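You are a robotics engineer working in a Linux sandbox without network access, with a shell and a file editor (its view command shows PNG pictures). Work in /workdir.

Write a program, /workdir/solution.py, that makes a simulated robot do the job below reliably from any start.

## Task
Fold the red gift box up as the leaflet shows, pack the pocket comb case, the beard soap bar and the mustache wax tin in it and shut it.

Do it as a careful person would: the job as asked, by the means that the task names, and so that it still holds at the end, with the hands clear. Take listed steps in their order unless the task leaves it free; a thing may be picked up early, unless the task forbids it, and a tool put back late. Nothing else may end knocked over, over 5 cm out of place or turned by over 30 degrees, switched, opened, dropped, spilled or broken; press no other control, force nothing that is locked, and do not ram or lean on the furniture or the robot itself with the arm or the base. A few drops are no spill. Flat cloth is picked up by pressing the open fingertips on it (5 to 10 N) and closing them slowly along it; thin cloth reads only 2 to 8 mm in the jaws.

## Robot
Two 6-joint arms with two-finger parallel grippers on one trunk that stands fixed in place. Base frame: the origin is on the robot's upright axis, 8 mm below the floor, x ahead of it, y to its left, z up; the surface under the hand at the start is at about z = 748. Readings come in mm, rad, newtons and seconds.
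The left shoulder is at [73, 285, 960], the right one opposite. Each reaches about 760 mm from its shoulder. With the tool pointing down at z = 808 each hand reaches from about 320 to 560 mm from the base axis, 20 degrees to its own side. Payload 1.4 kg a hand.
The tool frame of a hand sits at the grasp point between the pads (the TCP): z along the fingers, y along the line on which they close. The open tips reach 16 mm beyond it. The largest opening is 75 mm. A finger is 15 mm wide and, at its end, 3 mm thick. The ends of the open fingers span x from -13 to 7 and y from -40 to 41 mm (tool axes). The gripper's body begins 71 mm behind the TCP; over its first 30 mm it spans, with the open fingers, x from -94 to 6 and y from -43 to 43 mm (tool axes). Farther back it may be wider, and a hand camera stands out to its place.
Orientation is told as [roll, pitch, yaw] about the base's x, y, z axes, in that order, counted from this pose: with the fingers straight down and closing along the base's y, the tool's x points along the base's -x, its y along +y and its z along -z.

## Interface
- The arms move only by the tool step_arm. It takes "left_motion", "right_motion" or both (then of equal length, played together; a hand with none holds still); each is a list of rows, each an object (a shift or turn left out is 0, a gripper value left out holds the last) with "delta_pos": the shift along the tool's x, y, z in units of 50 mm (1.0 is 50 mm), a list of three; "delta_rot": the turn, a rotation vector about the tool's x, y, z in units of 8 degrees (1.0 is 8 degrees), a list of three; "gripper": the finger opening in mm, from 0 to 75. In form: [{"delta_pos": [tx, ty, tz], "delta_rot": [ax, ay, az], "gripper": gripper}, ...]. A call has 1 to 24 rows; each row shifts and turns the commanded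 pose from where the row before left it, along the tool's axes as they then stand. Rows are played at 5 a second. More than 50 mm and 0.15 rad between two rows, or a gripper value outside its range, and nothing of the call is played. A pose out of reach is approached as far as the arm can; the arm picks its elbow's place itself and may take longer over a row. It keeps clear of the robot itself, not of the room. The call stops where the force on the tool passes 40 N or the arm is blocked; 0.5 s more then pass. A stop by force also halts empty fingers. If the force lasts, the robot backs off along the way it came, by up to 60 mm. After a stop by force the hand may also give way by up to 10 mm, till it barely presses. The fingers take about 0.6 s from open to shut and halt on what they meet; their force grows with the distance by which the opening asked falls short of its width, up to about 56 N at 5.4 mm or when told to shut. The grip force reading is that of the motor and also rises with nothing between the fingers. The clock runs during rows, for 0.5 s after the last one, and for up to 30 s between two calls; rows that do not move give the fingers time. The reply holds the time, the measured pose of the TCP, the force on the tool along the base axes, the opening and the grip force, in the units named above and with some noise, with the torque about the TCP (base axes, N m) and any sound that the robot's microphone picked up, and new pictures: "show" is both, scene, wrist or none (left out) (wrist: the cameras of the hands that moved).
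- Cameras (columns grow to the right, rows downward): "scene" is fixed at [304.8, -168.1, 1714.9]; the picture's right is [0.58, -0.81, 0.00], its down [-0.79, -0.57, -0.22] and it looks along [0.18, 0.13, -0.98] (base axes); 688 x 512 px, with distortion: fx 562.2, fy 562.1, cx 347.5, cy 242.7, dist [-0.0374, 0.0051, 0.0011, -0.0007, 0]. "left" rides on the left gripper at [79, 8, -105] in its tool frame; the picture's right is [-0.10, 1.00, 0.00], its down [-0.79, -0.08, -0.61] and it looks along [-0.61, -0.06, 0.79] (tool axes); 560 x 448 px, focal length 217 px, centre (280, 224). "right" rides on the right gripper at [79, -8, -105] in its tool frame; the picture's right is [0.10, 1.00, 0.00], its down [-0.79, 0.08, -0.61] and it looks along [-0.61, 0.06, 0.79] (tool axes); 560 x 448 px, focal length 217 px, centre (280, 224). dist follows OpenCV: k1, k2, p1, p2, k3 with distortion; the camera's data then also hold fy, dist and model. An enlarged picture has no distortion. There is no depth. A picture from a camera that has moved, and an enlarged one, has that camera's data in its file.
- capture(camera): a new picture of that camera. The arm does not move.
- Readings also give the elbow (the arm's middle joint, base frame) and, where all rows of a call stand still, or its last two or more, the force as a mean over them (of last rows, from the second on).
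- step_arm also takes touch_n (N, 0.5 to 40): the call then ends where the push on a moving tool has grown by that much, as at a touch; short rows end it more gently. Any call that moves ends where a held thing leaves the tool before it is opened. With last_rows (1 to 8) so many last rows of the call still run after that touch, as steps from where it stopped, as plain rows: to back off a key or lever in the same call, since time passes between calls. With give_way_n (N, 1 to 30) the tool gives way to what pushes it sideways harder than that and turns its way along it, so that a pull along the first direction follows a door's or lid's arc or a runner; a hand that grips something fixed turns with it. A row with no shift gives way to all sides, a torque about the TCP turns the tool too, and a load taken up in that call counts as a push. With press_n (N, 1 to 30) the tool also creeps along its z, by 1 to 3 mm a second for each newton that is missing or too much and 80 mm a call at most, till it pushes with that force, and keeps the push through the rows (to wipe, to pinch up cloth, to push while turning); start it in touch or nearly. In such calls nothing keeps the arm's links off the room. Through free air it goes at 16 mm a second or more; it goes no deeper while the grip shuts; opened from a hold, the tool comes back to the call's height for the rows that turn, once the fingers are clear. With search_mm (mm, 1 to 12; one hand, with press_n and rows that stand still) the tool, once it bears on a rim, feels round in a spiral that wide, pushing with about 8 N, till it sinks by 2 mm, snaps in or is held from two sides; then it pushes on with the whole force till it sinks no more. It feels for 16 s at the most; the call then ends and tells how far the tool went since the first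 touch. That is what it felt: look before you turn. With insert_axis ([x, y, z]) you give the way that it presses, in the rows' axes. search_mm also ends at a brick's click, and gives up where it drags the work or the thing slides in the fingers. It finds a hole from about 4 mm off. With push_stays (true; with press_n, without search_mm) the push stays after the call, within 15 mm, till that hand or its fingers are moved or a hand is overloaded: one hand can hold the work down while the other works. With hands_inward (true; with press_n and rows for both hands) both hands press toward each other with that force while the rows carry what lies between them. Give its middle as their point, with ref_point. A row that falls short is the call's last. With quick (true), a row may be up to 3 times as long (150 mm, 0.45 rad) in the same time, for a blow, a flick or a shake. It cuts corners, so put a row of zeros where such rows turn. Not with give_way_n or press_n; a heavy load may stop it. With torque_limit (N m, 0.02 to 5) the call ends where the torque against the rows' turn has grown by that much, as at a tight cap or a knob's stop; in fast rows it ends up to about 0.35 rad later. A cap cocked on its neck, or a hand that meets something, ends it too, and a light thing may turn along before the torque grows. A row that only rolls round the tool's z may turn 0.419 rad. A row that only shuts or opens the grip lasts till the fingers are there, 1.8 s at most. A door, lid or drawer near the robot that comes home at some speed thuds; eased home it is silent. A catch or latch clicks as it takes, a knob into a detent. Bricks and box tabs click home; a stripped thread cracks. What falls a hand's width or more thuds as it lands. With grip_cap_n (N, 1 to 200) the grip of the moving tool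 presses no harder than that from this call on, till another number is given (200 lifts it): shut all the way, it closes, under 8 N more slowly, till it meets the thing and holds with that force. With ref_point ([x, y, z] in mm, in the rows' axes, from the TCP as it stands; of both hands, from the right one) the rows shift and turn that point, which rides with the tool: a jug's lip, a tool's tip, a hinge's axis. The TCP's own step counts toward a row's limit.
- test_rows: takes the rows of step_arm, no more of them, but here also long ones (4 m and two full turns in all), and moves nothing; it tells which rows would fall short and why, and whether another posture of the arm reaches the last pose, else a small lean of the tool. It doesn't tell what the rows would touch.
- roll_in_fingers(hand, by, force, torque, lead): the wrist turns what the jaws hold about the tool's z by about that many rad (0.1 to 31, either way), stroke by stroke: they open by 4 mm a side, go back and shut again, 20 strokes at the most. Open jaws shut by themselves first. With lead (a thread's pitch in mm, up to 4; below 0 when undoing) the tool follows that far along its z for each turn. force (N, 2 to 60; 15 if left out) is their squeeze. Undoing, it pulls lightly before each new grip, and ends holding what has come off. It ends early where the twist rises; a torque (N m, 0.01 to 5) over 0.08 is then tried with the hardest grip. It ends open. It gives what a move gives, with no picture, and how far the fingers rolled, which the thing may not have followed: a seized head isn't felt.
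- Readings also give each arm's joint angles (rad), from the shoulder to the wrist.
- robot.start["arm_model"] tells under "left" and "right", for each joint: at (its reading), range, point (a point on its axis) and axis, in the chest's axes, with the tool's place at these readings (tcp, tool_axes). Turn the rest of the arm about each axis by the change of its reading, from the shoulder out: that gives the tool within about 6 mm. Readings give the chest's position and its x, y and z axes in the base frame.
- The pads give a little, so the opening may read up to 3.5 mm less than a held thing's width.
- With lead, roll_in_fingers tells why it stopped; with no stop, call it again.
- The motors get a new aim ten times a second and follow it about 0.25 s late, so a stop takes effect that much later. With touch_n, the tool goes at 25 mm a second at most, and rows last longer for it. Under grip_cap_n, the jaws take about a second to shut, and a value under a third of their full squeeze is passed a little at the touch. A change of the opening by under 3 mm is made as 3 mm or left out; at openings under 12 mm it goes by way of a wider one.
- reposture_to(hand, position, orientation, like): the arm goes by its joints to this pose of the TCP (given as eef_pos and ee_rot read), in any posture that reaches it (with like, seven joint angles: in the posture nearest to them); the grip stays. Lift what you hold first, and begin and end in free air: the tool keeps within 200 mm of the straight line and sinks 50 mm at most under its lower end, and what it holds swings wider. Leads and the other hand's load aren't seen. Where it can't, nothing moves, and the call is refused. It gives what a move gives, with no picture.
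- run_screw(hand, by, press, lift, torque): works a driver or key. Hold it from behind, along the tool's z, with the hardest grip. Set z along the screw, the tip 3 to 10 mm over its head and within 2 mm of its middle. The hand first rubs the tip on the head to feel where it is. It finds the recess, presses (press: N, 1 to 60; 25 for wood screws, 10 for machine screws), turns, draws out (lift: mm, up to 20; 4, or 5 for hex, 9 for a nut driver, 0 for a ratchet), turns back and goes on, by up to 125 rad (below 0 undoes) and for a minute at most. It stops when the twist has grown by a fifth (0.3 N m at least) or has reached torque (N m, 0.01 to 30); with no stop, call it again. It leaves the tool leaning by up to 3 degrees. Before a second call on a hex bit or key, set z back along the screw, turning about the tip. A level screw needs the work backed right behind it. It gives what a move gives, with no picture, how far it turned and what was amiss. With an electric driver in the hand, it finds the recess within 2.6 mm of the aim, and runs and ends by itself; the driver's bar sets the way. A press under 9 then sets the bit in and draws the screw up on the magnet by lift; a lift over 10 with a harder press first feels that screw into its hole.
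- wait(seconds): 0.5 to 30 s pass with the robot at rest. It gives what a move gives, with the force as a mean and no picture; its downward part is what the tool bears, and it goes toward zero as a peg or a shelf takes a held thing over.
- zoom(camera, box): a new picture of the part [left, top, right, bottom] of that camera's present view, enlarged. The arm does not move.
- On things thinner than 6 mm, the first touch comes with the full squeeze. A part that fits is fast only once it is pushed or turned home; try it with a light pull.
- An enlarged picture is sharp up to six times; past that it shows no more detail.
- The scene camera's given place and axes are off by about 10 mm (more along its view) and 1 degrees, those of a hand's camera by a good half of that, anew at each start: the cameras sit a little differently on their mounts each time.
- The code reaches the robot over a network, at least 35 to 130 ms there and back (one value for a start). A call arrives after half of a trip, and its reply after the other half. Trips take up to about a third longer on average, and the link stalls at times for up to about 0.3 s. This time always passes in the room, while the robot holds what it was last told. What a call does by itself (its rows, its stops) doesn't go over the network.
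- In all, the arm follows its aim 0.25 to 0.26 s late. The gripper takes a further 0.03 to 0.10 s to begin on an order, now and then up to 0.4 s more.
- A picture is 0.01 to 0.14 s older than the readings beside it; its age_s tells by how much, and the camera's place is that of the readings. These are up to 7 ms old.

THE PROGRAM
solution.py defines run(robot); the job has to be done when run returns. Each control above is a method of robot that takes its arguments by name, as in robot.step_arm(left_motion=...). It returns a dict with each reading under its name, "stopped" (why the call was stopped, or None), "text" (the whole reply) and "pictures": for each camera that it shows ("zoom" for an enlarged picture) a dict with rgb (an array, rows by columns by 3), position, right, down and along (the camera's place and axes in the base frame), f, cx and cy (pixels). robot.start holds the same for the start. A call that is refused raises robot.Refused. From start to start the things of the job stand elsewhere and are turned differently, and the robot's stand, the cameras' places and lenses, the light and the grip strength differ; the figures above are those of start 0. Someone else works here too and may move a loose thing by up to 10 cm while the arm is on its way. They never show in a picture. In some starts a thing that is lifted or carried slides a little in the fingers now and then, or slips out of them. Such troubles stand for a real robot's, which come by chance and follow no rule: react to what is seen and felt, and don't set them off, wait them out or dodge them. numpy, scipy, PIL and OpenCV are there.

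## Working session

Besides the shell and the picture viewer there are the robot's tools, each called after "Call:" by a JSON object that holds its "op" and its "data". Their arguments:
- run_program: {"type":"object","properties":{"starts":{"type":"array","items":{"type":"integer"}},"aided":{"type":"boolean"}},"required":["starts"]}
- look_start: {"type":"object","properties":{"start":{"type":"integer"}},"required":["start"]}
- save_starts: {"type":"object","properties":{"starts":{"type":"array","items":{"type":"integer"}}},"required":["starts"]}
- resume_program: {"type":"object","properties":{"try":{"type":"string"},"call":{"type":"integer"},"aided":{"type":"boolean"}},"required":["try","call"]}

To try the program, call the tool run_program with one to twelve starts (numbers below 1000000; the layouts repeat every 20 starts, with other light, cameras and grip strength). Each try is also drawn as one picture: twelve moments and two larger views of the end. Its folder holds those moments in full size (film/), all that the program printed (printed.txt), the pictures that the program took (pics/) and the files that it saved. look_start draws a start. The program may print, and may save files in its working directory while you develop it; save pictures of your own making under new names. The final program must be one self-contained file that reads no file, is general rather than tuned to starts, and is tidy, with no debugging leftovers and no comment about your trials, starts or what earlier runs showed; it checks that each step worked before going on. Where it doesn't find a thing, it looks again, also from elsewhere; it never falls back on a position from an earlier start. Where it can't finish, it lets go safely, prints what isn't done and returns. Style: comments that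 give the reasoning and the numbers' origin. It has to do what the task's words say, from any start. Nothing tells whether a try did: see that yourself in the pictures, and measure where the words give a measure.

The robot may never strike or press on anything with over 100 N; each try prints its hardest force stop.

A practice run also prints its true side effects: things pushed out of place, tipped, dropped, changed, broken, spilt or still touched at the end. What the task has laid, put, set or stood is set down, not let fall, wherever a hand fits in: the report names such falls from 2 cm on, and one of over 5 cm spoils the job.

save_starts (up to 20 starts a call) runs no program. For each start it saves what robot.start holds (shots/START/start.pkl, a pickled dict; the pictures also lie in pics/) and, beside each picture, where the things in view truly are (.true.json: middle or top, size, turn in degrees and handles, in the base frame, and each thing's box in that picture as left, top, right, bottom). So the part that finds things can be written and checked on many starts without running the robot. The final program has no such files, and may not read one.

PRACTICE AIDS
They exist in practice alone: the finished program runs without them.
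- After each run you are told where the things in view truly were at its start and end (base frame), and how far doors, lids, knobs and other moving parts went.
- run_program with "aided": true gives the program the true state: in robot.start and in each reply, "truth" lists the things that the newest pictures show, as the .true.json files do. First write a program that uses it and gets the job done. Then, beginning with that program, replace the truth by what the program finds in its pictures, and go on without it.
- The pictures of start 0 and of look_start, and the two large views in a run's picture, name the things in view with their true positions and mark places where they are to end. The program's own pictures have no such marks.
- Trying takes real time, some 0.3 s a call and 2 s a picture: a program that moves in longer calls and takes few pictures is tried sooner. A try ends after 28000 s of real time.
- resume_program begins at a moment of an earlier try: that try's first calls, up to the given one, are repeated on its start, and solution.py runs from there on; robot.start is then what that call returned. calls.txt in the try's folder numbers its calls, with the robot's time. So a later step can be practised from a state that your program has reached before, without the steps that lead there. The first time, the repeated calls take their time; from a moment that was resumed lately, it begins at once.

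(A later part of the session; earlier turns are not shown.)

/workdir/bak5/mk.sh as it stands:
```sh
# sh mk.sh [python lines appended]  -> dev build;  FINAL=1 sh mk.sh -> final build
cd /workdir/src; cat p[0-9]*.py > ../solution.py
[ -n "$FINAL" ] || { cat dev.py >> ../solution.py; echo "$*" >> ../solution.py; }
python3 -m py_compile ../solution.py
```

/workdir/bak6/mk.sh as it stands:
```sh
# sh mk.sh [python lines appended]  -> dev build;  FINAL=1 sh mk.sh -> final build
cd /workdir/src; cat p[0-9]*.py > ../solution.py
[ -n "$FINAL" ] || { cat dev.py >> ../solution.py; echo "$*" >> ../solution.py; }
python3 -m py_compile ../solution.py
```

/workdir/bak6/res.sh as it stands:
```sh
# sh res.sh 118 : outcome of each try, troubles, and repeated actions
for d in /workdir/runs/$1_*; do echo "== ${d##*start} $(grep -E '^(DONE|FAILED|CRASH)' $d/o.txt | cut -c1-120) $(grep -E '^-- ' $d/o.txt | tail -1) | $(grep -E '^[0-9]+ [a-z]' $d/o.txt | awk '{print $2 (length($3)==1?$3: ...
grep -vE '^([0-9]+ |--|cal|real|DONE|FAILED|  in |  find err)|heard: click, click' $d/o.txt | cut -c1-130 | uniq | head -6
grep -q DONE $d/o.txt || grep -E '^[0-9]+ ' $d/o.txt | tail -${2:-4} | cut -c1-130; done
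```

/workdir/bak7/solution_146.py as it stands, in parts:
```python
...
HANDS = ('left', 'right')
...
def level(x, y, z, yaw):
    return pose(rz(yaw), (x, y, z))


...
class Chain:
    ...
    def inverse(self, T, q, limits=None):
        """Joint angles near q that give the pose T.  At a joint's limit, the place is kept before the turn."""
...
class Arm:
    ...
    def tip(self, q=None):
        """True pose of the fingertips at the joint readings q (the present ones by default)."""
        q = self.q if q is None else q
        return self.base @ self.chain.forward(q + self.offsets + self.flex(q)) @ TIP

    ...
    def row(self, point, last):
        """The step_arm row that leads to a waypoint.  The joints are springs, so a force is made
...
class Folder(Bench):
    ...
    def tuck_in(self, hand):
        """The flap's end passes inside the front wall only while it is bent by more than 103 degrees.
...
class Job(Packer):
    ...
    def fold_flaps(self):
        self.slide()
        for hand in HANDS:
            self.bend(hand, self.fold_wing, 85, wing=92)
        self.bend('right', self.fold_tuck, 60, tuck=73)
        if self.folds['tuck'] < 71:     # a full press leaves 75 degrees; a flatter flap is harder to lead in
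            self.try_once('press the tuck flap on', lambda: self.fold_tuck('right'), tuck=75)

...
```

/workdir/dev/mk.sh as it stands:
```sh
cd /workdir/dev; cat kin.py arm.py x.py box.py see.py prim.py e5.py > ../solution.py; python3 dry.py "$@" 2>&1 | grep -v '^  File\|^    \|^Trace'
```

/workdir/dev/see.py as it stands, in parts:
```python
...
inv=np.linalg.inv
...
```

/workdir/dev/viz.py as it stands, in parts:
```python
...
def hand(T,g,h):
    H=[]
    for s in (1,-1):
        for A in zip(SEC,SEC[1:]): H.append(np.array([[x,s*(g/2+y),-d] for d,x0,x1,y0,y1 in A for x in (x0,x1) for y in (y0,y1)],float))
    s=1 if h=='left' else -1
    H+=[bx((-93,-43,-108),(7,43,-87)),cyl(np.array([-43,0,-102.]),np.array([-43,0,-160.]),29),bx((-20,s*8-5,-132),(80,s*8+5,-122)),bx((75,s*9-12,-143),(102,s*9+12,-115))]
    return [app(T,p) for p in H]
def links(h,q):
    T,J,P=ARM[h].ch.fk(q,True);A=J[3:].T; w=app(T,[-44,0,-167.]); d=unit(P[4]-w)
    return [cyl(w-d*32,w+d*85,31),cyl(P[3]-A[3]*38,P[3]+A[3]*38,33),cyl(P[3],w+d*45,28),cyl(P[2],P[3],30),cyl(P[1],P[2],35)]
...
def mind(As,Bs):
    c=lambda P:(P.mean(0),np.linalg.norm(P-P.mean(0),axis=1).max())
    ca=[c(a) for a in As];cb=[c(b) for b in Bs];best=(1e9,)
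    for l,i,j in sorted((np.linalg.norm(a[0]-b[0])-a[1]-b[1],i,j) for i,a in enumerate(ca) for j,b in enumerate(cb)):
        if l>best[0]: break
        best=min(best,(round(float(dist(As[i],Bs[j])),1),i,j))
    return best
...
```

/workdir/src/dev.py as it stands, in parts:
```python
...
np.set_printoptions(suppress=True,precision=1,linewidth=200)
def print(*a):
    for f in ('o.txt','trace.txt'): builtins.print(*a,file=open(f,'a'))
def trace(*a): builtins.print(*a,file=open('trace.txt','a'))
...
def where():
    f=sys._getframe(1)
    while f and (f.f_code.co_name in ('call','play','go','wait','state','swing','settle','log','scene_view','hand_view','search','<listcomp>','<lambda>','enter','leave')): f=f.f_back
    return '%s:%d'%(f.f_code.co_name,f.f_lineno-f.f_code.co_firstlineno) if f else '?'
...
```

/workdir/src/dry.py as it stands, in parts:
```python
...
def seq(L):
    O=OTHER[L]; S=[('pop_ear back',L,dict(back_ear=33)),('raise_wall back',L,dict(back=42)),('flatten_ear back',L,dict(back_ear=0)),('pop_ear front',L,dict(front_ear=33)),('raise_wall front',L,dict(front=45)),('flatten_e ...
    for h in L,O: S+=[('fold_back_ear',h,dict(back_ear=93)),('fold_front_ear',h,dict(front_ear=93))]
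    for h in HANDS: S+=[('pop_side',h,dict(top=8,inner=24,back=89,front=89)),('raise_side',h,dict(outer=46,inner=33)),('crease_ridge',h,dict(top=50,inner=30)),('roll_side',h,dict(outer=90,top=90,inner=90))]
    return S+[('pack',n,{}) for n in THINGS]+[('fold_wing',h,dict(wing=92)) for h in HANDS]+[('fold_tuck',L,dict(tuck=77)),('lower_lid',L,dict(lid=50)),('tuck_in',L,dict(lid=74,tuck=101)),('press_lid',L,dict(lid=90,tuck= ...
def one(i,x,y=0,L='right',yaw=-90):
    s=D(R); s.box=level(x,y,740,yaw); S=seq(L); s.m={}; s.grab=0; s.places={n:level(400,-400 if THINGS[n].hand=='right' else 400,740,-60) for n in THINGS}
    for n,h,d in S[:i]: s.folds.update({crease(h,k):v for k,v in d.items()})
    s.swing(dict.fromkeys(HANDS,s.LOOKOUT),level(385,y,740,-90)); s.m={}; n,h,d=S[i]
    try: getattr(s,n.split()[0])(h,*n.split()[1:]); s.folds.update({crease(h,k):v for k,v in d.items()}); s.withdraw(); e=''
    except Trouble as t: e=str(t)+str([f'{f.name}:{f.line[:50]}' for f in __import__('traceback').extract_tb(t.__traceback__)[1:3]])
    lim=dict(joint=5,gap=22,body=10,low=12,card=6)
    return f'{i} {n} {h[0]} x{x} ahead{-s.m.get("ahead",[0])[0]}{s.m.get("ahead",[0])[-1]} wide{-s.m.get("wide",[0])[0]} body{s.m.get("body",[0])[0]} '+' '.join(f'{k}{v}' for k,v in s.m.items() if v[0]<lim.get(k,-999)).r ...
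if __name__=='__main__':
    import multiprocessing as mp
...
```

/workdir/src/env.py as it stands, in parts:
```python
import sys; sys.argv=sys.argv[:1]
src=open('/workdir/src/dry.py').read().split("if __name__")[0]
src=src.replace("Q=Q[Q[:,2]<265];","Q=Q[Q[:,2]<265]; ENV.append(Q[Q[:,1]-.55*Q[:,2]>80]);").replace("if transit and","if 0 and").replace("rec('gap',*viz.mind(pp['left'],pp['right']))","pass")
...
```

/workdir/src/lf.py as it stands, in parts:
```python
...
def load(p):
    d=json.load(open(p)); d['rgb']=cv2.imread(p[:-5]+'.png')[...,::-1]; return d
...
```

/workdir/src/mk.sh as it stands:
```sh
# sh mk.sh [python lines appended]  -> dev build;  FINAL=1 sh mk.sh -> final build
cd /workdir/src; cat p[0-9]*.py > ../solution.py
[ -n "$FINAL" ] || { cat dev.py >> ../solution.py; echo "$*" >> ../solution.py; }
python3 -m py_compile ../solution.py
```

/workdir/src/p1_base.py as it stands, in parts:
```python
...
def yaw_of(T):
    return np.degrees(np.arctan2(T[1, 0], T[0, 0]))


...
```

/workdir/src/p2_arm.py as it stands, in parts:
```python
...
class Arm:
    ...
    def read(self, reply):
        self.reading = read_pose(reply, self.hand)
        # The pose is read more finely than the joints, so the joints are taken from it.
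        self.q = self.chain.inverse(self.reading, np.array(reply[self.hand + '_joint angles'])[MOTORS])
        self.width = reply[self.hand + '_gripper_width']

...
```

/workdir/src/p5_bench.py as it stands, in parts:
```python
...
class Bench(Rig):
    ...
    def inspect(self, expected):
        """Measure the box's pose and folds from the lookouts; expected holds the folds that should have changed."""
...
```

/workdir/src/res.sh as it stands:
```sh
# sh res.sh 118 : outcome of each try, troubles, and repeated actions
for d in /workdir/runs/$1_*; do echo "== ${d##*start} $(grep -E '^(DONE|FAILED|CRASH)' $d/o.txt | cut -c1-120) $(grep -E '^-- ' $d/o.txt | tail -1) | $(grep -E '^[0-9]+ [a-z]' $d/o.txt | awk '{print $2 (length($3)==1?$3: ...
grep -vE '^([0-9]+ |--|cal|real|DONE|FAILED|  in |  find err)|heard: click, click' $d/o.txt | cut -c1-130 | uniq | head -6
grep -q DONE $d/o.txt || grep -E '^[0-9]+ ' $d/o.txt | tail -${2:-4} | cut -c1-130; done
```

```bash
cd /workdir/src; sh res.sh 147; sed -n '/fold_flaps/,$p' ../runs/147_start155/o.txt; grep -E 'tuck_in|lower_lid' ../runs/147_start155/trace.txt | cut -c1-150; cat > xr.py <<'EOF'
def run(robot):
    s=load(robot,'/workdir/runs/%s.pkl'%XSTATE)
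    for a in s.arms.values():
        old=a.reading; a.read(robot.start); a.command=a.reading@inv(old)@a.command
    try:
        s.folds.update(XF)
        s.inspect(XF); s.inspect(XF); print('box',s.box[:3,3],yaw_of(s.box))
        XDO(s)
        print('DONE')
    except (Trouble,Failure) as e: print('FAILED',s.calls,repr(e))
    except Exception: print('CRASH',traceback.format_exc())
EOF
sh mk.sh "$(cat xr.py)
XSTATE='147_start155/fold_flaps'; XF=dict(lid=49,tuck=75)
def XDO(s): s.bend('right', s.tuck_in, 62, tries=2, lid=78, tuck=95)"
```

```text
== 154 DONE -- shut_lid 1202 | ease_inwardsx2 
== 155 DONE -- shut_lid 1218 | put_asidewx2 ease_inwardcx2 
move the wax tin aside: the wax tin had to be drawn within reach
-- fold_flaps 1124
1147 drag sh0.66
1171 lower_lid r sh0.69 l=51 Rw=103(93) tk=72
1203 tuck_in r sh0.68 l=87 tk=88
1218 press_lid r sh0.69 l=90
-- shut_lid 1218
DONE
real 2454 s
1158 lower_lid:4 R[ -5.5  68.4 198.8] g0 F[ 1 -4 -1] 
1159 lower_lid:5 R[ -4.8  68.3 148.8] g0 F[-1  1  1] 
1160 lower_lid:6 R[ -4.6  -7.8 119.5] g0 F[0 3 1] box[ 1.7 -1.8 -0. ] b=92 l=46
1161 lower_lid:7 box[ 1.7 -1.8 -0. ]
1162 lower_lid:8 R[ -7.6  16.  140.4] g0 F[ 1 -2  0] box[ 1.7 -1.8 -0. ] l=26
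1163 lower_lid:9 L[225.7 -36.3 106.1] g0 F[-2 -1  1] box[ 1.5 -2.  -0. ]
1164 lower_lid:10 R[ -4.4 -25.3  77.1] g0 F[0 1 1] box[ 1.5 -2.  -0. ] l=78
1165 lower_lid:11 box[ 1.5 -2.  -0. ]
1166 lower_lid:12 R[ -7.7  10.6 143.3] g0 F[ 1 -2 -1] box[ 1.5 -2.  -0. ] l=48
1171 lower_lid r sh0.69 l=51 Rw=103(93) tk=72
1173 tuck_in:21 R[ -7.8  77.9 110.2] g0 F[ 1 -3  0] 
1178 tuck_in:22 R[-7.3 69.3 18.2] g0 F[ 1 -2  0] 
1180 tuck_in:23 L[ 43.9 -31.  158.3] g72 F[ 1 -2  0] 
1185 tuck_in:24 L[  4.6 -29.9 121.9] g72 F[-1  1  0] 
1186 tuck_in:25 R[-7.6 68.5 18. ] g0 F[-1  3 -1] 
1187 tuck_in:32 L[  2.5 -34.8  95.4] g72 F[-1  0  0] R[-8.1 63.7 17. ] g0 F[0 2 0]  l=59 tk=90
1188 tuck_in:32 L[  2.1 -30.5  97.7] g59 F[ 1 -2  0] R[-8.1 63.7 17. ] g0 F[-1  2 -1]  l=56 tk=102
1189 tuck_in:32 L[  2.3 -22.2 103.8] g52 F[ 1 -3  1] R[-8.1 63.7 17. ] g0 F[-1  3 -1]  l=50 tk=114
1190 tuck_in:32 L[  2.6 -15.3 107.2] g41 F[ 0 -3  0] R[-8.3 63.4 17.2] g0 F[ 0  2 -1]  l=45 tk=128
1191 tuck_in:32 L[  4.1 -14.  102.6] g41 F[0 0 2] R[-8.4 63.3 17. ] g0 F[-1  4  1]  l=49 tk=134
1192 tuck_in:32 L[  2.6 -20.5  92.4] g41 F[ 0 -1  2] R[-8.3 63.5 17. ] g0 F[-1  3  0]  l=52 tk=129
1193 tuck_in:32 L[  2.3 -22.3  85.7] g37 F[1 0 1] R[-8.3 63.4 17. ] g0 F[0 3 0] box[ 0.6 -2.1 -0. ] l=58 tk=132
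1194 tuck_in:35 L[  2.8 -44.5  78.8] g54 F[ 1 -1  1] R[-7.5 64.5 17.7] g0 F[1 1 0]  l=72 tk=102
1195 tuck_in:36 L[  3.5 -47.   64. ] g54 F[0 0 2]  l=84 tk=95
1196 tuck_in:39 L[ 48.5 -57.3 123.1] g75 F[-1  0 -1] R[-11.4  77.2  22.6] g0 F[ 1 -1  1] 
1197 tuck_in:40 R[ -7.2  82.2 105.5] g0 F[ 1 -2 -2] 
1203 tuck_in r sh0.68 l=87 tk=88
```

Call:
{"op": "resume_program", "data": {"try": "146_start155", "call": 1115, "aided": true}}

```text
start 155: the program ran to its end; ended at 2031 s after 38 calls; force stops 0; side effects: none; picture: runs/148_start155/film.png
truly, at the start (base frame, mm): red gift box middle [421.0, 48.0, 744.0], turned 8.0 degrees; pocket comb case middle [533.0, -148.0, 751.0], turned 154.0 degrees; red gift box inside top [420.0, 52.0, 745.0], turned 8.0 degrees; beard soap bar middle [408.0, -253.0, 753.0], turned -169.0 degrees; mustache wax tin middle [220.0, 203.0, 752.0], turned 91.0 degrees; red gift box left back ear middle [300.0, 115.0, 744.0], turned to 0.0 degrees (shut 90.0, open 0.0); red gift box left wall top middle [273.0, 27.0, 744.0], turned to 0.0 degrees (shut 90.0, open 0.0); red gift box left inner wall middle [243.0, 23.0, 744.0], turned to 0.0 degrees (shut 90.0, open 0.0); red gift box left outer wall middle [304.0, 32.0, 744.0], turned to -0.0 degrees (shut 90.0, open 0.0); red gift box left lid wing middle [296.0, 203.0, 744.0], turned to 0.0 degrees (shut 90.0, open 0.0); red gift box left front ear middle [323.0, -50.0, 744.0], turned to -0.0 degrees (shut 90.0, open 0.0); red gift box back wall middle [409.0, 132.0, 744.0], turned to -0.0 degrees (shut 90.0, open 0.0); red gift box lid middle [397.0, 215.0, 744.0], turned to -0.0 degrees (shut 90.0, open 0.0); red gift box front wall middle [433.0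, -36.0, 744.0], turned to 0.0 degrees (shut 90.0, open 0.0); red gift box tuck flap middle [386.0, 295.0, 744.0], turned to -0.0 degrees (shut 90.0, open 0.0); red gift box right back ear middle [519.0, 146.0, 744.0], turned to 0.0 degrees (shut 90.0, open 0.0)
truly, at the end (base frame, mm): red gift box middle [396.0, -4.0, 744.0], turned -92.0 degrees; red gift box inside top [400.0, -4.0, 745.0], turned -92.0 degrees; beard soap bar middle [420.0, -39.0, 755.0], turned -92.0 degrees; mustache wax tin middle [426.0, 38.0, 754.0], turned -158.0 degrees; red gift box right wall top middle [393.0, -90.0, 802.0], turned to 93.1 degrees (shut 90.0, open 0.0); red gift box left wall top middle [400.0, 83.0, 802.0], turned to 95.7 degrees (shut 90.0, open 0.0); red gift box right front ear middle [361.0, -88.0, 772.0], turned to 89.5 degrees (shut 90.0, open 0.0); red gift box left front ear middle [369.0, 84.0, 772.0], turned to 89.8 degrees (shut 90.0, open 0.0); red gift box right lid wing middle [388.0, -81.0, 790.0], turned to 94.9 degrees (shut 90.0, open 0.0); red gift box left lid wing middle [395.0, 75.0, 790.0], turned to 94.5 degrees (shut 90.0, open 0.0); red gift box right outer wall middle [393.0, -92.0, 773.0], turned to 89.6 degrees (shut 90.0, open 0.0); red gift box left outer wall middle [400.0, 85.0, 773.0], turned to 89.6 degrees (shut 90.0, open 0.0); red gift box right inner wall middle [393.0, -87.0, 773.0], turned to 86.2 degrees (shut 90.0, open 0.0); red gift box left inner wall middle [400.0, 80.0, 773.0], turned to 83.6 degrees (shut 90.0, open 0.0); red gift box right back ear middle [423.0, -91.0, 771.0], turned to 89.5 degrees (shut 90.0, open 0.0); red gift box left back ear middle [431.0, 81.0, 771.0], turned to 90.0 degrees (shut 90.0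, open 0.0)
truly, parts that move: red gift box left back ear turns from 90 (shut) to 0 (open) degrees: 0 at the start, -28.1 to 159.6 on the way, 90 at the end; red gift box left wall top turns from 90 (shut) to 0 (open) degrees: 0 at the start, -0.8 to 99.1 on the way, 95.7 at the end; red gift box left inner wall turns from 90 (shut) to 0 (open) degrees: 0 at the start, 0 to 106.8 on the way, 83.6 at the end; red gift box left outer wall turns from 90 (shut) to 0 (open) degrees: -0 at the start, -0 to 90.5 on the way, 89.6 at the end; red gift box left lid wing turns from 90 (shut) to 0 (open) degrees: 0 at the start, -0.2 to 159.7 on the way, 94.5 at the end; red gift box left front ear turns from 90 (shut) to 0 (open) degrees: -0 at the start, -30.1 to 157.1 on the way, 89.8 at the end; red gift box back wall turns from 90 (shut) to 0 (open) degrees: -0 at the start, -0 to 152.8 on the way, 91.3 at the end; red gift box lid turns from 90 (shut) to 0 (open) degrees: -0 at the start, -3 to 80.9 on the way, 79.3 at the end
```

```bash
cd /workdir; d=$(ls -td runs/1*/ | head -1); echo $d; cut -c1-200 $d/o.txt; cut -c1-160 $d/trace.txt | grep tuck_in
```

```text
runs/148_start155/
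1127 fold_tuck r mv[4 0 1] Lw=100(94) l=49 Rw=102(95) tk=72
1130 fold_tuck r l=49 tk=72
box [394.1  -2.  744.5] -92.54483691389815
1162 tuck_in r sh0.66 l=83 tk=88
DONE
1132 tuck_in:21 R[ -8.9  76.8 109.8] g0 F[ 2 -3  0]  Lw=94 l=46 Ri=86 Rt=93 Rw=95
1137 tuck_in:22 R[-9.6 68.7 18.9] g0 F[ 0  2 -1] 
1139 tuck_in:23 L[ 45.1 -26.6 163.8] g73 F[ 1 -2 -1] 
1144 tuck_in:24 L[  4.8 -26.  125.6] g73 F[0 1 0] 
1145 tuck_in:25 R[-8.1 67.4 18.4] g0 F[0 1 0] 
1146 tuck_in:32 L[  3.  -32.3  96. ] g70 F[0 1 0] R[-7.8 63.3 17.6] g0 F[1 1 0]  l=57 tk=94
1147 tuck_in:32 L[  2.5 -27.9  99.6] g58 F[ 1 -2  0] R[-7.6 63.5 17.6] g0 F[ 0  2 -1]  l=53 tk=106
1148 tuck_in:32 L[  2.9 -19.1 105.4] g51 F[-1 -3  0] R[-7.6 63.6 17.6] g0 F[ 0  2 -1]  l=47 tk=117
1149 tuck_in:32 L[  3.3 -13.1 107.7] g40 F[ 1 -2  0] R[-8.6 62.6 17.7] g0 F[-1  3  0]  l=43 tk=128
1150 tuck_in:32 L[  3.8 -11.7 105.4] g40 F[0 0 1] R[-8.6 62.3 17.6] g0 F[0 2 0]  l=46 tk=135
1151 tuck_in:32 L[  3.9 -17.4  95.1] g40 F[0 0 1] R[-8.3 62.5 17.5] g0 F[ 0  1 -1]  l=50 tk=131
1152 tuck_in:32 L[  3.2 -19.4  86.9] g36 F[ 0 -1  1] R[-8.2 62.2 17.5] g0 F[0 1 0]  l=56 tk=134
1153 tuck_in:35 L[  3.  -38.3  82.9] g54 F[1 0 2] R[-6.9 65.1 17.4] g0 F[0 0 1] box[ 0.8 -1.7  0.1] l=66 tk=104
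1154 tuck_in:36 L[  4.1 -42.4  66.6] g54 F[0 0 1] box[ 0.7 -1.6  0. ] l=81 tk=98
1155 tuck_in:39 L[ 48.3 -56.3 124.2] g75 F[-1  0  0] R[-9.6 77.7 22.8] g0 F[ 1 -1 -1] box[ 1.2 -1.7  0.4] l=79
1156 tuck_in:40 R[ -7.7  81.3 106.9] g0 F[ 0 -1 -1] box[ 0.7 -1.6  0. ]
1162 tuck_in r sh0.66 l=83 tk=88
```

```bash
cd /workdir; cat > solution.py <<'EOF'
import numpy as np
def run(robot):
    def show(tag, r):
        print(tag, r['left_eef_pos'], r['right_eef_pos'], r['stopped'], [l[:260] for l in r['text'].split('\n') if 'reach' in l or 'row' in l], [k for k in r if 'reach' in k])
    z = [{'delta_pos': [0, 0, 0]}] * 4
    show('rest', robot.step_arm(left_motion=[{'delta_pos': [-.3, .6, 0]}] * 6 + z, right_motion=[{'delta_pos': [-.7, 0, 0]}] * 6 + z))
    show('still', robot.step_arm(left_motion=z, right_motion=z))
    show('out', robot.step_arm(left_motion=[{'delta_pos': [0, .2, 0]}] * 16, right_motion=[{'delta_pos': [-.3, 0, 0]}] * 16))
    show('still', robot.step_arm(left_motion=z, right_motion=z))
    show('still', robot.step_arm(left_motion=z, right_motion=z))
    for _ in range(3):
        show('back', robot.step_arm(left_motion=[{'delta_pos': [0, 0, -.4]}] * 2 + [{'delta_pos': [0, 0, .4]}] * 2 + z, right_motion=[{'delta_pos': [.3, 0, 0]}] * 4 + z))
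        show('out', robot.step_arm(left_motion=[{'delta_pos': [0, -.1, 0]}] * 16, right_motion=[{'delta_pos': [-.3, 0, 0]}] * 16))
EOF
```

```text
(no output)
```

Call:
{"op": "run_program", "data": {"starts": [0], "aided": true}}

```text
start 0: the program ran to its end; ended at 18 s after 11 calls; force stops 0; side effects: none; picture: runs/149_start0/film.png
truly, at the start (base frame, mm): red gift box middle [396.0, -114.0, 749.0], turned -63.0 degrees; pocket comb case middle [626.0, -272.0, 756.0], turned -112.0 degrees; red gift box inside top [400.0, -112.0, 750.0], turned -63.0 degrees; beard soap bar middle [349.0, -385.0, 757.0], turned 56.0 degrees; mustache wax tin middle [573.0, 156.0, 757.0], turned 122.0 degrees; red gift box left wall top middle [330.0, 19.0, 749.0], turned to 0.0 degrees (shut 90.0, open 0.0); red gift box left inner wall middle [316.0, 47.0, 749.0], turned to 0.0 degrees (shut 90.0, open 0.0); red gift box left front ear middle [272.0, -52.0, 749.0], turned to -0.0 degrees (shut 90.0, open 0.0); red gift box left outer wall middle [344.0, -9.0, 749.0], turned to -0.0 degrees (shut 90.0, open 0.0); red gift box left back ear middle [421.0, 22.0, 749.0], turned to 0.0 degrees (shut 90.0, open 0.0); red gift box front wall middle [320.0, -152.0, 749.0], turned to 0.0 degrees (shut 90.0, open 0.0); red gift box right front ear middle [371.0, -250.0, 749.0], turned to -0.0 degrees (shut 90.0, open 0.0); red gift box back wall middle [472.0, -76.0, 749.0], turned to -0.0 degrees (shut 90.0, open 0.0); red gift box right outer wall middle [448.0, -219.0, 749.0], turned to -0.0 degrees (shut 90.0, open 0.0); red gift box left lid wing middle [503.0, 53.0, 749.0], turned to 0.0 degrees (shut 90.0, open 0.0); red gift box right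 wall top middle [462.0, -247.0, 749.0], turned to 0.0 degrees (shut 90.0, open 0.0)
truly, at the end (base frame, mm): red gift box middle [396.0, -114.0, 749.0], turned -63.0 degrees; pocket comb case middle [626.0, -272.0, 756.0], turned -112.0 degrees; red gift box inside top [400.0, -112.0, 750.0], turned -63.0 degrees; beard soap bar middle [349.0, -385.0, 757.0], turned 56.0 degrees; mustache wax tin middle [573.0, 156.0, 757.0], turned 122.0 degrees; red gift box left inner wall middle [316.0, 47.0, 749.0], turned to 0.0 degrees (shut 90.0, open 0.0); red gift box left wall top middle [330.0, 19.0, 749.0], turned to 0.0 degrees (shut 90.0, open 0.0); red gift box left outer wall middle [344.0, -9.0, 749.0], turned to -0.0 degrees (shut 90.0, open 0.0); red gift box left back ear middle [421.0, 22.0, 749.0], turned to 0.0 degrees (shut 90.0, open 0.0); red gift box left front ear middle [272.0, -52.0, 749.0], turned to -0.0 degrees (shut 90.0, open 0.0); red gift box right wall top middle [462.0, -247.0, 749.0], turned to 0.0 degrees (shut 90.0, open 0.0); red gift box right inner wall middle [476.0, -274.0, 749.0], turned to 0.0 degrees (shut 90.0, open 0.0); red gift box right outer wall middle [448.0, -219.0, 749.0], turned to -0.0 degrees (shut 90.0, open 0.0); red gift box right front ear middle [371.0, -250.0, 749.0], turned to -0.0 degrees (shut 90.0, open 0.0); red gift box left lid wing middle [503.0, 53.0, 749.0], turned to 0.0 degrees (shut 90.0, open 0.0); red gift box right back ear middle [520.0, -175.0, 749.0], turned to 0.0 degrees (shut 90.0, open 0.0)
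truly, parts that move: red gift box left wall top turns from 90 (shut) to 0 (open) degrees: 0 at the start, 0 to 0 on the way, 0 at the end; red gift box left inner wall turns from 90 (shut) to 0 (open) degrees: 0 at the start, 0 to 0 on the way, 0 at the end; red gift box left front ear turns from 90 (shut) to 0 (open) degrees: -0 at the start, -0 to -0 on the way, -0 at the end; red gift box left outer wall turns from 90 (shut) to 0 (open) degrees: -0 at the start, -0 to -0 on the way, -0 at the end; red gift box left back ear turns from 90 (shut) to 0 (open) degrees: 0 at the start, 0 to 0 on the way, 0 at the end; red gift box front wall turns from 90 (shut) to 0 (open) degrees: 0 at the start, 0 to 0 on the way, 0 at the end; red gift box right front ear turns from 90 (shut) to 0 (open) degrees: -0 at the start, -0 to -0 on the way, -0 at the end; red gift box back wall turns from 90 (shut) to 0 (open) degrees: -0 at the start, -0 to -0 on the way, -0 at the end
rest [335.2, 121.9, 960.3] [409.0, -272.9, 1005.2] None ['right hand out of reach, approached as far as the arm can: row 4 (row 4: joint 4 at its end (1 is at the shoulder); short by 10.0 mm and 0.0 rad)'] ['right hand out of reach, approached as far as the arm can']
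still [335.3, 122.9, 960.0] [410.0, -272.9, 1004.5] None [] []
out [335.7, 132.6, 960.5] [415.4, -272.5, 1002.7] None ['right hand out of reach, approached as far as the arm can: row 1 (row 1: joint 4 at its end (1 is at the shoulder); short by 9.0 mm and 0.0 rad)'] ['right hand out of reach, approached as far as the arm can']
still [335.7, 132.6, 960.6] [415.4, -272.4, 1002.7] None [] []
still [335.7, 132.6, 960.6] [415.4, -272.5, 1002.7] None [] []
back [334.9, 133.0, 960.8] [359.5, -276.4, 999.2] None [] []
out [334.9, 112.0, 961.6] [422.4, -274.4, 1001.4] None ['right hand out of reach, approached as far as the arm can: row 5 (row 5: joint 4 at its end (1 is at the shoulder); short by 9.0 mm and 0.0 rad)'] ['right hand out of reach, approached as far as the arm can']
back [335.0, 110.9, 963.4] [365.1, -276.2, 997.7] None [] []
out [335.1, 86.3, 961.6] [424.3, -274.9, 1002.1] None ['right hand out of reach, approached as far as the arm can: row 5 (row 5: joint 4 at its end (1 is at the shoulder); short by 14.0 mm and 0.0 rad)'] ['right hand out of reach, approached as far as the arm can']
back [336.4, 84.9, 964.2] [365.3, -277.6, 995.8] None [] []
out [334.5, 60.8, 962.7] [430.0, -275.1, 1000.2] None ['right hand out of reach, approached as far as the arm can: row 5 (row 5: joint 4 at its end (1 is at the shoulder); short by 8.0 mm and 0.0 rad)'] ['right hand out of reach, approached as far as the arm can']
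```

```bash
cd /workdir/src; cp ../bak7/solution_146.py ../solution.py; cat > /tmp/d3.py <<'EOF'
import sys,pickle; sys.argv=sys.argv[:1]
src=open('/workdir/src/dry.py').read().split("if __name__")[0]
exec(src)
print([n for n in enumerate(x[0] for x in seq('right'))][-5:])
for x in 383,399:
  for yaw in -93.4,-86.6: print(one(27,x,0,'right',yaw))
exec(open('/workdir/src/dev.py').read().replace('def print','def _p'))
s=load(None,'/workdir/runs/147_start155/fold_flaps.pkl')
for h,a in s.arms.items(): print(h,'off',np.degrees(a.offsets),'lim',np.degrees(a.chain.limits).T,'lead',np.degrees(a.lead[:,0]))
s.box=level(394.1,-2,744.5,-92.5); s.folds.update(lid=49,tuck=72)
def play(paths,**o):
    for h,p in paths.items():
        a=s.arms[h]; m=[]
        for w in p:
            a.row(w,0); a.q=w.q; a.width=w.jaws
            q=a.chain.inverse(a.command,w.q,a.chain.limits+[-1,1]); d=np.degrees(np.minimum(q-a.chain.limits[:,0],a.chain.limits[:,1]-q)); m.append(d)
        pp={k:viz.hand(s.arms[k].tip(),s.arms[k].width,k)+viz.links(k,s.arms[k].q) for k in HANDS}
        if m: print(where(),h,np.min(m,0),'gap',viz.mind(pp['left'],pp['right']))
s.play=play; s.settle=lambda h:0; s.state=lambda h:0
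for a in s.arms.values(): a.learn=lambda b:0
s.tuck_in('right')
EOF
python3 /tmp/d3.py 2>&1 | cut -c1-220; grep -h "out of reach" ../runs/1[0-4]*/o.txt | cut -c1-200 | tail -20; grep -H "passed its limit" ../runs/1[1-4]*/o.txt | cut -c1-150 | tail -20
```

```text
[(24, 'fold_wing'), (25, 'fold_tuck'), (26, 'lower_lid'), (27, 'tuck_in'), (28, 'press_lid')]
27 tuck_in r x383 ahead90[ 34 192 185] wide14 body78  
27 tuck_in r x383 ahead96[ 43 194 178] wide14 body80  
27 tuck_in r x399 ahead91[ 36 192 184] wide14 body92  
27 tuck_in r x399 ahead97[ 44 194 177] wide14 body91  
left off [-0.3  0.3 -0.1 -1.3 -2.4 -0.3] lim [[-148.  -88.    2.  -88.    2. -118.]
 [ 173.  118.  175.   88.  178.  118.]] lead [-0.2 -0.3 -0.2  0.2 -0.7 -0.5]
right off [-0.5  0.2 -0.2  1.2 -2.2  4.2] lim [[-148.  -88.    2.  -88.    2. -118.]
 [ 173.  118.  175.   88.  178.  118.]] lead [-0.  -0.2 -0.4  0.3  0.   0.1]
tuck_in:21 right [134.7  81.2  58.3  19.   43.   22. ] gap (478.5, 4, 2)
tuck_in:21 right [144.2  65.1  53.9  22.6  52.   31.4] gap (271.8, 2, 8)
tuck_in:22 right [143.6  60.8  57.8  34.8  54.5  62.2] gap (265.9, 0, 8)
tuck_in:23 left [135.   89.7  55.6  15.3  42.3  24.5] gap (193.2, 0, 2)
tuck_in:23 left [143.7  97.5  74.3  19.4  50.3  30.3] gap (43.3, 0, 8)
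tuck_in:24 left [138.4  91.8  76.6  43.9  54.3  63.5] gap (17.1, 2, 13)
tuck_in:25 right [143.4  62.9  69.2  50.2  54.6  63. ] gap (15.2, 2, 13)
tuck_in:32 left [128.9  94.7  41.   54.3  56.6  64.3] gap (44.4, 0, 8)
tuck_in:32 right [143.1  63.3  70.2  49.6  54.   63.4] gap (44.7, 0, 8)
tuck_in:32 left [129.5 100.6  42.1  76.4  75.5  63.8] gap (45.5, 0, 8)
tuck_in:32 right [143.1  63.3  70.2  49.6  54.   63.4] gap (45.5, 0, 8)
tuck_in:32 left [130.7 101.4  44.1  78.5  73.4  64. ] gap (40.8, 0, 8)
tuck_in:32 right [143.1  63.3  70.2  49.6  54.   63.4] gap (40.8, 0, 8)
tuck_in:32 left [132.4 102.4  47.8  82.9  73.4  63.3] gap (41.0, 0, 8)
tuck_in:32 right [143.   63.3  70.3  49.   53.7  63.5] gap (41.0, 0, 8)
tuck_in:32 left [129.3 101.   39.5  67.9  75.5  61.7] gap (47.4, 0, 8)
tuck_in:32 right [142.9  63.2  70.4  48.4  53.4  63.7] gap (47.4, 0, 8)
tuck_in:32 left [127.2 102.2  35.4  60.6  81.3  61. ] gap (54.7, 0, 8)
tuck_in:32 right [143.   63.3  70.3  49.   53.7  63.5] gap (54.7, 0, 8)
tuck_in:32 left [126.  100.1  32.8  54.4  83.7  60.6] gap (62.1, 0, 8)
tuck_in:32 right [143.   63.3  70.3  49.   53.7  63.5] gap (62.1, 0, 8)
tuck_in:35 left [127.2  98.2  35.   59.2  64.3  62.6] gap (50.2, 2, 8)
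tuck_in:35 right [143.4  63.4  70.   50.7  54.6  63.2] gap (50.2, 2, 8)
tuck_in:36 left [133.4  96.4  50.5  81.1  64.4  69.3] gap (52.5, 2, 8)
tuck_in:39 left [133.4  93.9  48.8  69.8  61.3  63.1] gap (69.0, 0, 8)
tuck_in:39 right [144.4  59.6  64.5  47.1  54.1  61.6] gap (76.4, 0, 8)
tuck_in:40 right [144.6  63.   52.6  30.3  53.8  61. ] gap (74.4, 2, 8)
latch the left side: a pose was out of reach
  !! 594 back_off:13 left hand out of reach, approached as far as the arm can: row 1 (row 1: the arm would meet the robot's body; short by 4.0 mm and 0.0 rad)
  !! 289 stroke:3 left hand out of reach, approached as far as the arm can: row 5 (row 5: the arm would meet the robot's body; short by 4.0 mm and 0.017 rad)
fold the left front_ear: a pose was out of reach
  !! 319 stroke:3 left hand out of reach, approached as far as the arm can: row 4 (row 4: the arm would meet the robot's body; short by 4.0 mm and 0.017 rad)
fold the left front_ear: a pose was out of reach
  !! 350 stroke:3 left hand out of reach, approached as far as the arm can: row 1 (row 1: the arm would meet the robot's body; short by 5.0 mm and 0.017 rad)
fold the left front_ear: a pose was out of reach
  !! 1294 tuck_in:24 left hand out of reach, approached as far as the arm can: row 1 (row 1: the arm would meet the other arm; short by 3.0 mm and 0.017 rad)
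fold the lid: a pose was out of reach
  !! 1053 tuck_in:25 left hand out of reach, approached as far as the arm can: row 1 (row 1: the arm would meet the other arm; short by 8.0 mm and 0.017 rad)
fold the lid: a pose was out of reach
  !! 1054 back_off:13 left hand out of reach, approached as far as the arm can: row 1 (row 1: the arm would meet the other arm; short by 10.0 mm and 0.017 rad)
  !! 1055 back_off:13 left hand out of reach, approached as far as the arm can: row 1 (row 1: the arm would meet the other arm; short by 11.0 mm and 0.035 rad)
  !! 1056 back_off:13 left hand out of reach, approached as far as the arm can: row 1 (row 1: the arm would meet the other arm; short by 13.0 mm and 0.035 rad)
  !! 1070 tuck_in:25 left hand out of reach, approached as far as the arm can: row 3 (row 3: the arm would meet the other arm; short by 6.0 mm and 0.0 rad)
fold the lid: a pose was out of reach
  !! 1087 tuck_in:25 left hand out of reach, approached as far as the arm can: row 1 (row 1: the arm would meet the other arm; short by 7.0 mm and 0.017 rad)
fold the lid: a pose was out of reach
  !! 1088 back_off:13 left hand out of reach, approached as far as the arm can: row 1 (row 1: the arm would meet the other arm; short by 12.0 mm and 0.035 rad)
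../runs/111_start25/o.txt:  !! 181 pop:15 stopped in row 10 (left hand): the force on the tool passed its limit at 40 N (the readings are from after t
../runs/111_start25/o.txt:fold the right back_ear: stopped in row 10 (left hand): the force on the tool passed its limit at 40 N (the readings are fro
../runs/111_start28/o.txt:  !! 512 roll_side:30 stopped in row 3 (right hand): the force on the tool passed its limit at 40 N (the readings are from a
../runs/111_start28/o.txt:latch the left side: stopped in row 3 (right hand): the force on the tool passed its limit at 40 N (the readings are from af
../runs/111_start36/o.txt:  !! 559 roll_side:30 stopped in row 3 (right hand): the force on the tool passed its limit at 40 N (the readings are from a
../runs/111_start36/o.txt:latch the left side: stopped in row 3 (right hand): the force on the tool passed its limit at 40 N (the readings are from af
../runs/112_start34/o.txt:  !! 609 withdraw:6 stopped in row 5 (right hand): the force on the tool passed its limit at 40 N (the readings are from aft
../runs/117_start25/o.txt:  !! 188 stroke:3 stopped in row 12 (left hand): the force on the tool passed its limit at 40 N (the readings are from after
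../runs/117_start25/o.txt:fold the right back_ear: stopped in row 12 (left hand): the force on the tool passed its limit at 40 N (the readings are fro
../runs/122_start54/o.txt:  !! 299 hold_flat:5 stopped in row 3 (right hand): the force on the tool passed its limit at 41 N (the readings are from af
../runs/122_start54/o.txt:fold the left front_ear: stopped in row 3 (right hand): the force on the tool passed its limit at 41 N (the readings are fro
../runs/122_start54/o.txt:  !! 329 hold_flat:5 stopped in row 3 (right hand): the force on the tool passed its limit at 48 N (the readings are from af
../runs/122_start54/o.txt:fold the left front_ear: stopped in row 3 (right hand): the force on the tool passed its limit at 48 N (the readings are fro
../runs/122_start54/o.txt:  !! 360 hold_flat:5 stopped in row 3 (right hand): the force on the tool passed its limit at 46 N (the readings are from af
../runs/122_start54/o.txt:fold the left front_ear: stopped in row 3 (right hand): the force on the tool passed its limit at 46 N (the readings are fro
../runs/122_start58/o.txt:  !! 199 stroke:3 stopped in row 11 (left hand): the force on the tool passed its limit at 40 N (the readings are from after
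../runs/122_start58/o.txt:fold the right back_ear: stopped in row 11 (left hand): the force on the tool passed its limit at 40 N (the readings are fro
```

```bash
cd /workdir; grep -n -m1 -B14 -A12 'fold_back_ear:12' runs/147_start154/trace.txt | cut -c1-150; python3 - <<'EOF'
import re,glob,numpy as np,collections
R=collections.defaultdict(list)
for f in glob.glob('/workdir/runs/1[2-4]*/trace.txt'):
    for l in open(f):
        m=re.match(r'\d+ (\S+:\d+) ',l)
        if m:
            for F in re.findall(r'F\[([^\]]*)\]',l):
                R[m[1]].append(np.linalg.norm(np.fromstring(F,sep=' ')))
for k,v in sorted(R.items(),key=lambda kv:-max(kv[1]))[:10]: print(k,len(v),np.round(np.percentile(v,[50,90,99,100])))
EOF
```

```text
218-447 bear_down:4 R[183.2  -6.6   1.6] g70 F[ 1 -4 27] 
219-449 stand_front:11 L[  61.4 -125.    55.3] g0 F[ 2 -1  0] 
220-453 stand_front:12 L[  60.3 -115.7   17.4] g0 F[-2  1  0] 
221-455 stand_front:13 L[ 61.4 -19.4  25.8] g0 F[ 3 -7 12] box[-1.1  1.7 -0.2] f=149 Lfe=-12 Rfe=-11
222-456 stand_front:15 box[-1.1  1.7 -0.2] f=155 Lfe=-38 Rfe=-36
223-457 stand_front:16 L[ 79.5 -88.2 101.3] g0 F[ 0  0 -1] box[-1.1  1.7 -0.2] f=92 Lfe=-6 Rfe=-17
224-458 withdraw:6 L[223.4 -89.9 109.8] g0 F[-2 -1 -1] box[-1.1  1.7 -0.2]
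225-459 withdraw:6 R[225.   -9.8 104. ] g70 F[ 0 -1 -1] box[-0.8  1.6 -0.2]
226-463 stand_front l f=91 Lfe=-6 Rfe=-2(-17)
227--- stand_long_walls 463
228-465 hold_flat:3 R[197.6 -10.3  33.2] g70 F[2 0 0] 
229-470 hold_flat:5 R[176.1   0.    8.9] g70 F[ 1  1 -1] 
230-471 bear_down:1 R[177.6  -2.3   6. ] g70 F[ 1 -2  7] 
231-472 bear_down:4 R[179.6  -2.8   5. ] g70 F[ 0 -3 18] 
232:474 fold_back_ear:12 L[170.9  73.6  41.8] g0 F[0 1 0] 
233-479 fold_back_ear:13 L[123.7  79.7  24.8] g0 F[ 0 -1  1] 
234-480 fold_back_ear:14 L[89.  15.8 20. ] g0 F[1 1 0]  Lbe=91
235-481 fold_back_ear:15 L[45.7 40.4 14.2] g0 F[ 0 -1  2]  b=82 Lbe=162
236-482 fold_back_ear:16 
237-483 fold_back_ear:19 L[154.3  13.4  32.8] g0 F[-1  0 -1]  Lbe=97
238-484 withdraw:6 L[226.3   8.7 106.1] g0 F[-2 -1  0] 
239-485 withdraw:6 R[224.5 -10.9 104. ] g70 F[-1  0 -1] 
240-489 fold_back_ear l b=83 Lbe=97 Rfe=-1(-17)
241-491 hold_flat:3 R[199.4  -9.4  33.3] g70 F[0 1 0] 
242-492 hold_flat:5 R[178.3  -0.9   9.5] g70 F[0 1 0] 
243-493 bear_down:1 R[179.4  -2.7   6.3] g70 F[ 2 -2  7] 
244-494 bear_down:4 R[181.3  -3.1   5.1] g70 F[ 1 -2 20] 
stroke:3 782 [11. 26. 28. 29.]
stroke:10 782 [ 8. 25. 27. 29.]
bear_down:4 785 [17. 25. 27. 28.]
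hold_flat:3 619 [ 1.  2.  4. 28.]
crease_ridge:15 208 [16. 24. 25. 25.]
press_lid:4 18 [10. 18. 18. 19.]
bear_down:1 785 [ 6.  9. 11. 17.]
stand_front:13 26 [14. 17. 17. 17.]
draw_down:6 80 [ 7.  9. 13. 17.]
press_lid:3 24 [ 9. 14. 16. 17.]
```

```bash
cd /workdir; for r in 105 108 111 112 114 117 118 120 122 124; do f=$(ls runs/${r}_*/solution.py 2>/dev/null | head -1); [ -n "$f" ] && echo $r $(grep -A2 "def hold_middle" $f | grep return); done; grep -B6 -A3 "188 stroke:3 stopped" runs/117_start25/trace.txt | cut -c1-160; grep -B6 -A3 "199 stroke:3 stopped" runs/122_start58/trace.txt | cut -c1-160; grep -n "def hand\b\|def hand(" -A16 dev/viz.py | cut -c1-260; grep -n "def links" -A10 dev/viz.py | cut -c1-260
```

```text
105 return self.hold_flat(hand, (30, -12), facing(350, 42, 342), 20, 46)
111 return self.hold_flat(hand, (28, 0), facing(0, 42), 20, 52)
112 return self.hold_flat(hand, (28, 0), facing(0, 42), 20, 52)
114 return self.hold_flat(hand, (28, 0), facing(0, 42), 20, 52)
117 return self.hold_flat(hand, (28, 0), facing(0, 42), 20, 52)
118 return self.hold_flat(hand, (28, 0), facing(0, 42), 20, 52)
120 return self.hold_flat(hand, (28, 0), facing(0, 42), 20, 52)
122 return self.hold_flat(hand, (28, 0), facing(0, 42), 20, 52)
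124 return self.hold_flat(hand, (28, 0), facing(0, 42), 20, 52)
178 stroke:1 R[117.6  83.9   8.7] g50 F[0 1 0] 
179 stroke:3 R[109.2  81.8   3.6] g50 F[ 5 -2  4] L[29.6 -4.8  2.9] g52 F[ 7 -1 25] 
180 stroke:6 R[89.4 81.9 33.3] g50 F[ 2 -1 -1]  Rbe=55
181 stroke:7 
182 stroke:10 R[124.6  79.4  26.6] g50 F[ 0  1 -1] L[31.8 -6.7  1.1] g52 F[ 4 -3 26]  Rbe=29
187 stroke:1 R[119.1  85.4  10.6] g50 F[ 0  2 -1] 
  !! 188 stroke:3 stopped in row 12 (left hand): the force on the tool passed its limit at 40 N (the readings are from after the stop)
fold the right back_ear: stopped in row 12 (left hand): the force on the tool passed its limit at 40 N (the readings are from after the stop); the commanded pos
189 back_off:13 R[108.7  71.4  66. ] g60 F[-1  0  0] 
190 withdraw:6 R[222.4  55.7 103. ] g60 F[0 2 0] 
192 stroke:1 R[116.9  84.7   9.3] g50 F[0 1 0] 
193 stroke:3 R[111.2  81.    2.9] g51 F[ 7 -3  4] L[31.6 -3.5  3.1] g52 F[ 8 -1 27] 
194 stroke:6 R[103.   80.8  31.7] g51 F[4 0 1]  Rbe=34
195 stroke:7 
196 stroke:10 R[121.   82.8  27.1] g50 F[0 1 0] L[34.1 -4.9  0.8] g52 F[ 4 -2 26]  Rbe=14
198 stroke:1 R[119.1  85.6  10.7] g50 F[0 0 0] 
  !! 199 stroke:3 stopped in row 11 (left hand): the force on the tool passed its limit at 40 N (the readings are from after the stop)
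fold the right back_ear: stopped in row 11 (left hand): the force on the tool passed its limit at 40 N (the readings are from after the stop); the commanded pos
200 back_off:13 R[113.4  70.1  65.6] g60 F[ 0 -1 -1] 
201 withdraw:6 R[223.9  54.9 103.9] g60 F[0 2 0] 
14:def hand(T,g,h):
15-    H=[]
16-    for s in (1,-1):
17-        for A in zip(SEC,SEC[1:]): H.append(np.array([[x,s*(g/2+y),-d] for d,x0,x1,y0,y1 in A for x in (x0,x1) for y in (y0,y1)],float))
18-    s=1 if h=='left' else -1
19-    H+=[bx((-93,-43,-108),(7,43,-87)),cyl(np.array([-43,0,-102.]),np.array([-43,0,-160.]),29),bx((-20,s*8-5,-132),(80,s*8+5,-122)),bx((75,s*9-12,-143),(102,s*9+12,-115))]
20-    return [app(T,p) for p in H]
21-def links(h,q):
22-    T,J,P=ARM[h].ch.fk(q,True);A=J[3:].T; w=app(T,[-44,0,-167.]); d=unit(P[4]-w)
23-    return [cyl(w-d*32,w+d*85,31),cyl(P[3]-A[3]*38,P[3]+A[3]*38,33),cyl(P[3],w+d*45,28),cyl(P[2],P[3],30),cyl(P[1],P[2],35)]
24-def panels(B,ang):
25-    F=fold(ang); return {n:app(B@F[n],[(u,v,z) for u,v in PANELS[n][3] for z in (0,2)]) for n in PANELS}
26-def dist(A,Bp):
27-    x=A[0]-Bp[0]
28-    for _ in range(60):
29-        s=A[np.argmin(A@x)]-Bp[np.argmax(Bp@x)]; d=x-s; gap=x@d
30-        if gap<1e-2*np.linalg.norm(x)*10 or x@x<.25: break
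21:def links(h,q):
22-    T,J,P=ARM[h].ch.fk(q,True);A=J[3:].T; w=app(T,[-44,0,-167.]); d=unit(P[4]-w)
23-    return [cyl(w-d*32,w+d*85,31),cyl(P[3]-A[3]*38,P[3]+A[3]*38,33),cyl(P[3],w+d*45,28),cyl(P[2],P[3],30),cyl(P[1],P[2],35)]
24-def panels(B,ang):
25-    F=fold(ang); return {n:app(B@F[n],[(u,v,z) for u,v in PANELS[n][3] for z in (0,2)]) for n in PANELS}
26-def dist(A,Bp):
27-    x=A[0]-Bp[0]
28-    for _ in range(60):
29-        s=A[np.argmin(A@x)]-Bp[np.argmax(Bp@x)]; d=x-s; gap=x@d
30-        if gap<1e-2*np.linalg.norm(x)*10 or x@x<.25: break
31-        x=x-min(1,gap/(d@d))*d
```

```bash
cd /workdir; grep -h "stroke:3 \|stroke:6 \|stroke:7 " runs/147_*/trace.txt | head -24 | cut -c1-150; for s in 145 153 154; do awk '$1>=120 && $1<=300 && $4=="zoom"{print $1}' runs/146_start$s/calls.txt | tr '\n' ' '; echo; done
```

```text
164 stroke:3 L[109.8  84.1   4.1] g50 F[5 0 4] R[32.3 -1.   3.4] g52 F[ 7 -4 26] 
165 stroke:6 L[86.2 80.4 35.4] g50 F[0 0 0]  Lbe=10
166 stroke:7 
172 stroke:3 L[108.8  81.8   4. ] g50 F[4 0 4] R[32.4 -1.7  2.5] g52 F[10 -1 27] 
173 stroke:6 L[89.1 82.4 35.1] g50 F[ 1  1 -1]  Lbe=55
174 stroke:7  Lbe=57
180 stroke:3 L[104.6  81.4   4.4] g50 F[ 6 -1  4] R[32.3 -1.   3.1] g52 F[ 7 -2 27]  Lbe=23
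181 stroke:6 L[81.1 83.6 34.3] g50 F[ 0  1 -2]  Lbe=64
182 stroke:7 
189 stroke:3 L[90.4 82.2  5.4] g50 F[ 2 -2  2] R[31.9 -1.2  2.6] g52 F[ 9 -2 27]  Lbe=45
190 stroke:6 L[79.2 83.3 35.6] g50 F[ 1  1 -2]  Lbe=67
191 stroke:7 
198 stroke:3 L[94.2 83.4  5.5] g50 F[ 1 -1  4] R[32.5 -1.4  2.6] g52 F[ 8 -2 26]  Lbe=42
199 stroke:6 L[80.4 81.5 45.3] g50 F[ 0  1 -1] box[-1.5  0.3 -0.1] Lbe=69
200 stroke:7 box[-1.5  0.3 -0.1]
315 stroke:3 L[110.8 -73.8   3.8] g50 F[ 5 -2  3] R[29.2 -3.4  3.6] g52 F[ 5 -3 25] 
316 stroke:6 L[ 89.7 -73.7  35.6] g50 F[ 0  1 -1]  Lfe=11
317 stroke:7 
320 stroke:3 L[108.9 -73.4   4. ] g50 F[ 7 -2  4] R[29.  -3.4  3.1] g52 F[ 6 -4 25] 
321 stroke:6 L[ 85.8 -70.2  38.1] g50 F[ 1  0 -1]  Lfe=60
322 stroke:7 
325 stroke:3 L[ 93.2 -71.2   5.8] g50 F[ 2 -2  4] R[28.9 -3.8  3.3] g52 F[ 6 -2 24]  Lfe=42
326 stroke:6 L[ 79.1 -68.2  38.5] g50 F[ 1  0 -2]  Lfe=69
327 stroke:7 box[-1.6  1.4 -0. ]
133 134 135 137 138 152 153 154 196 197 198 223 224 225 245 246 247 270 271 272 295 296 297 
126 127 128 155 156 157 215 216 217 246 247 248 271 272 273 298 299 300 
132 133 134 143 144 145 163 164 165 205 206 207 236 237 238 257 258 259 282 283 284 
```

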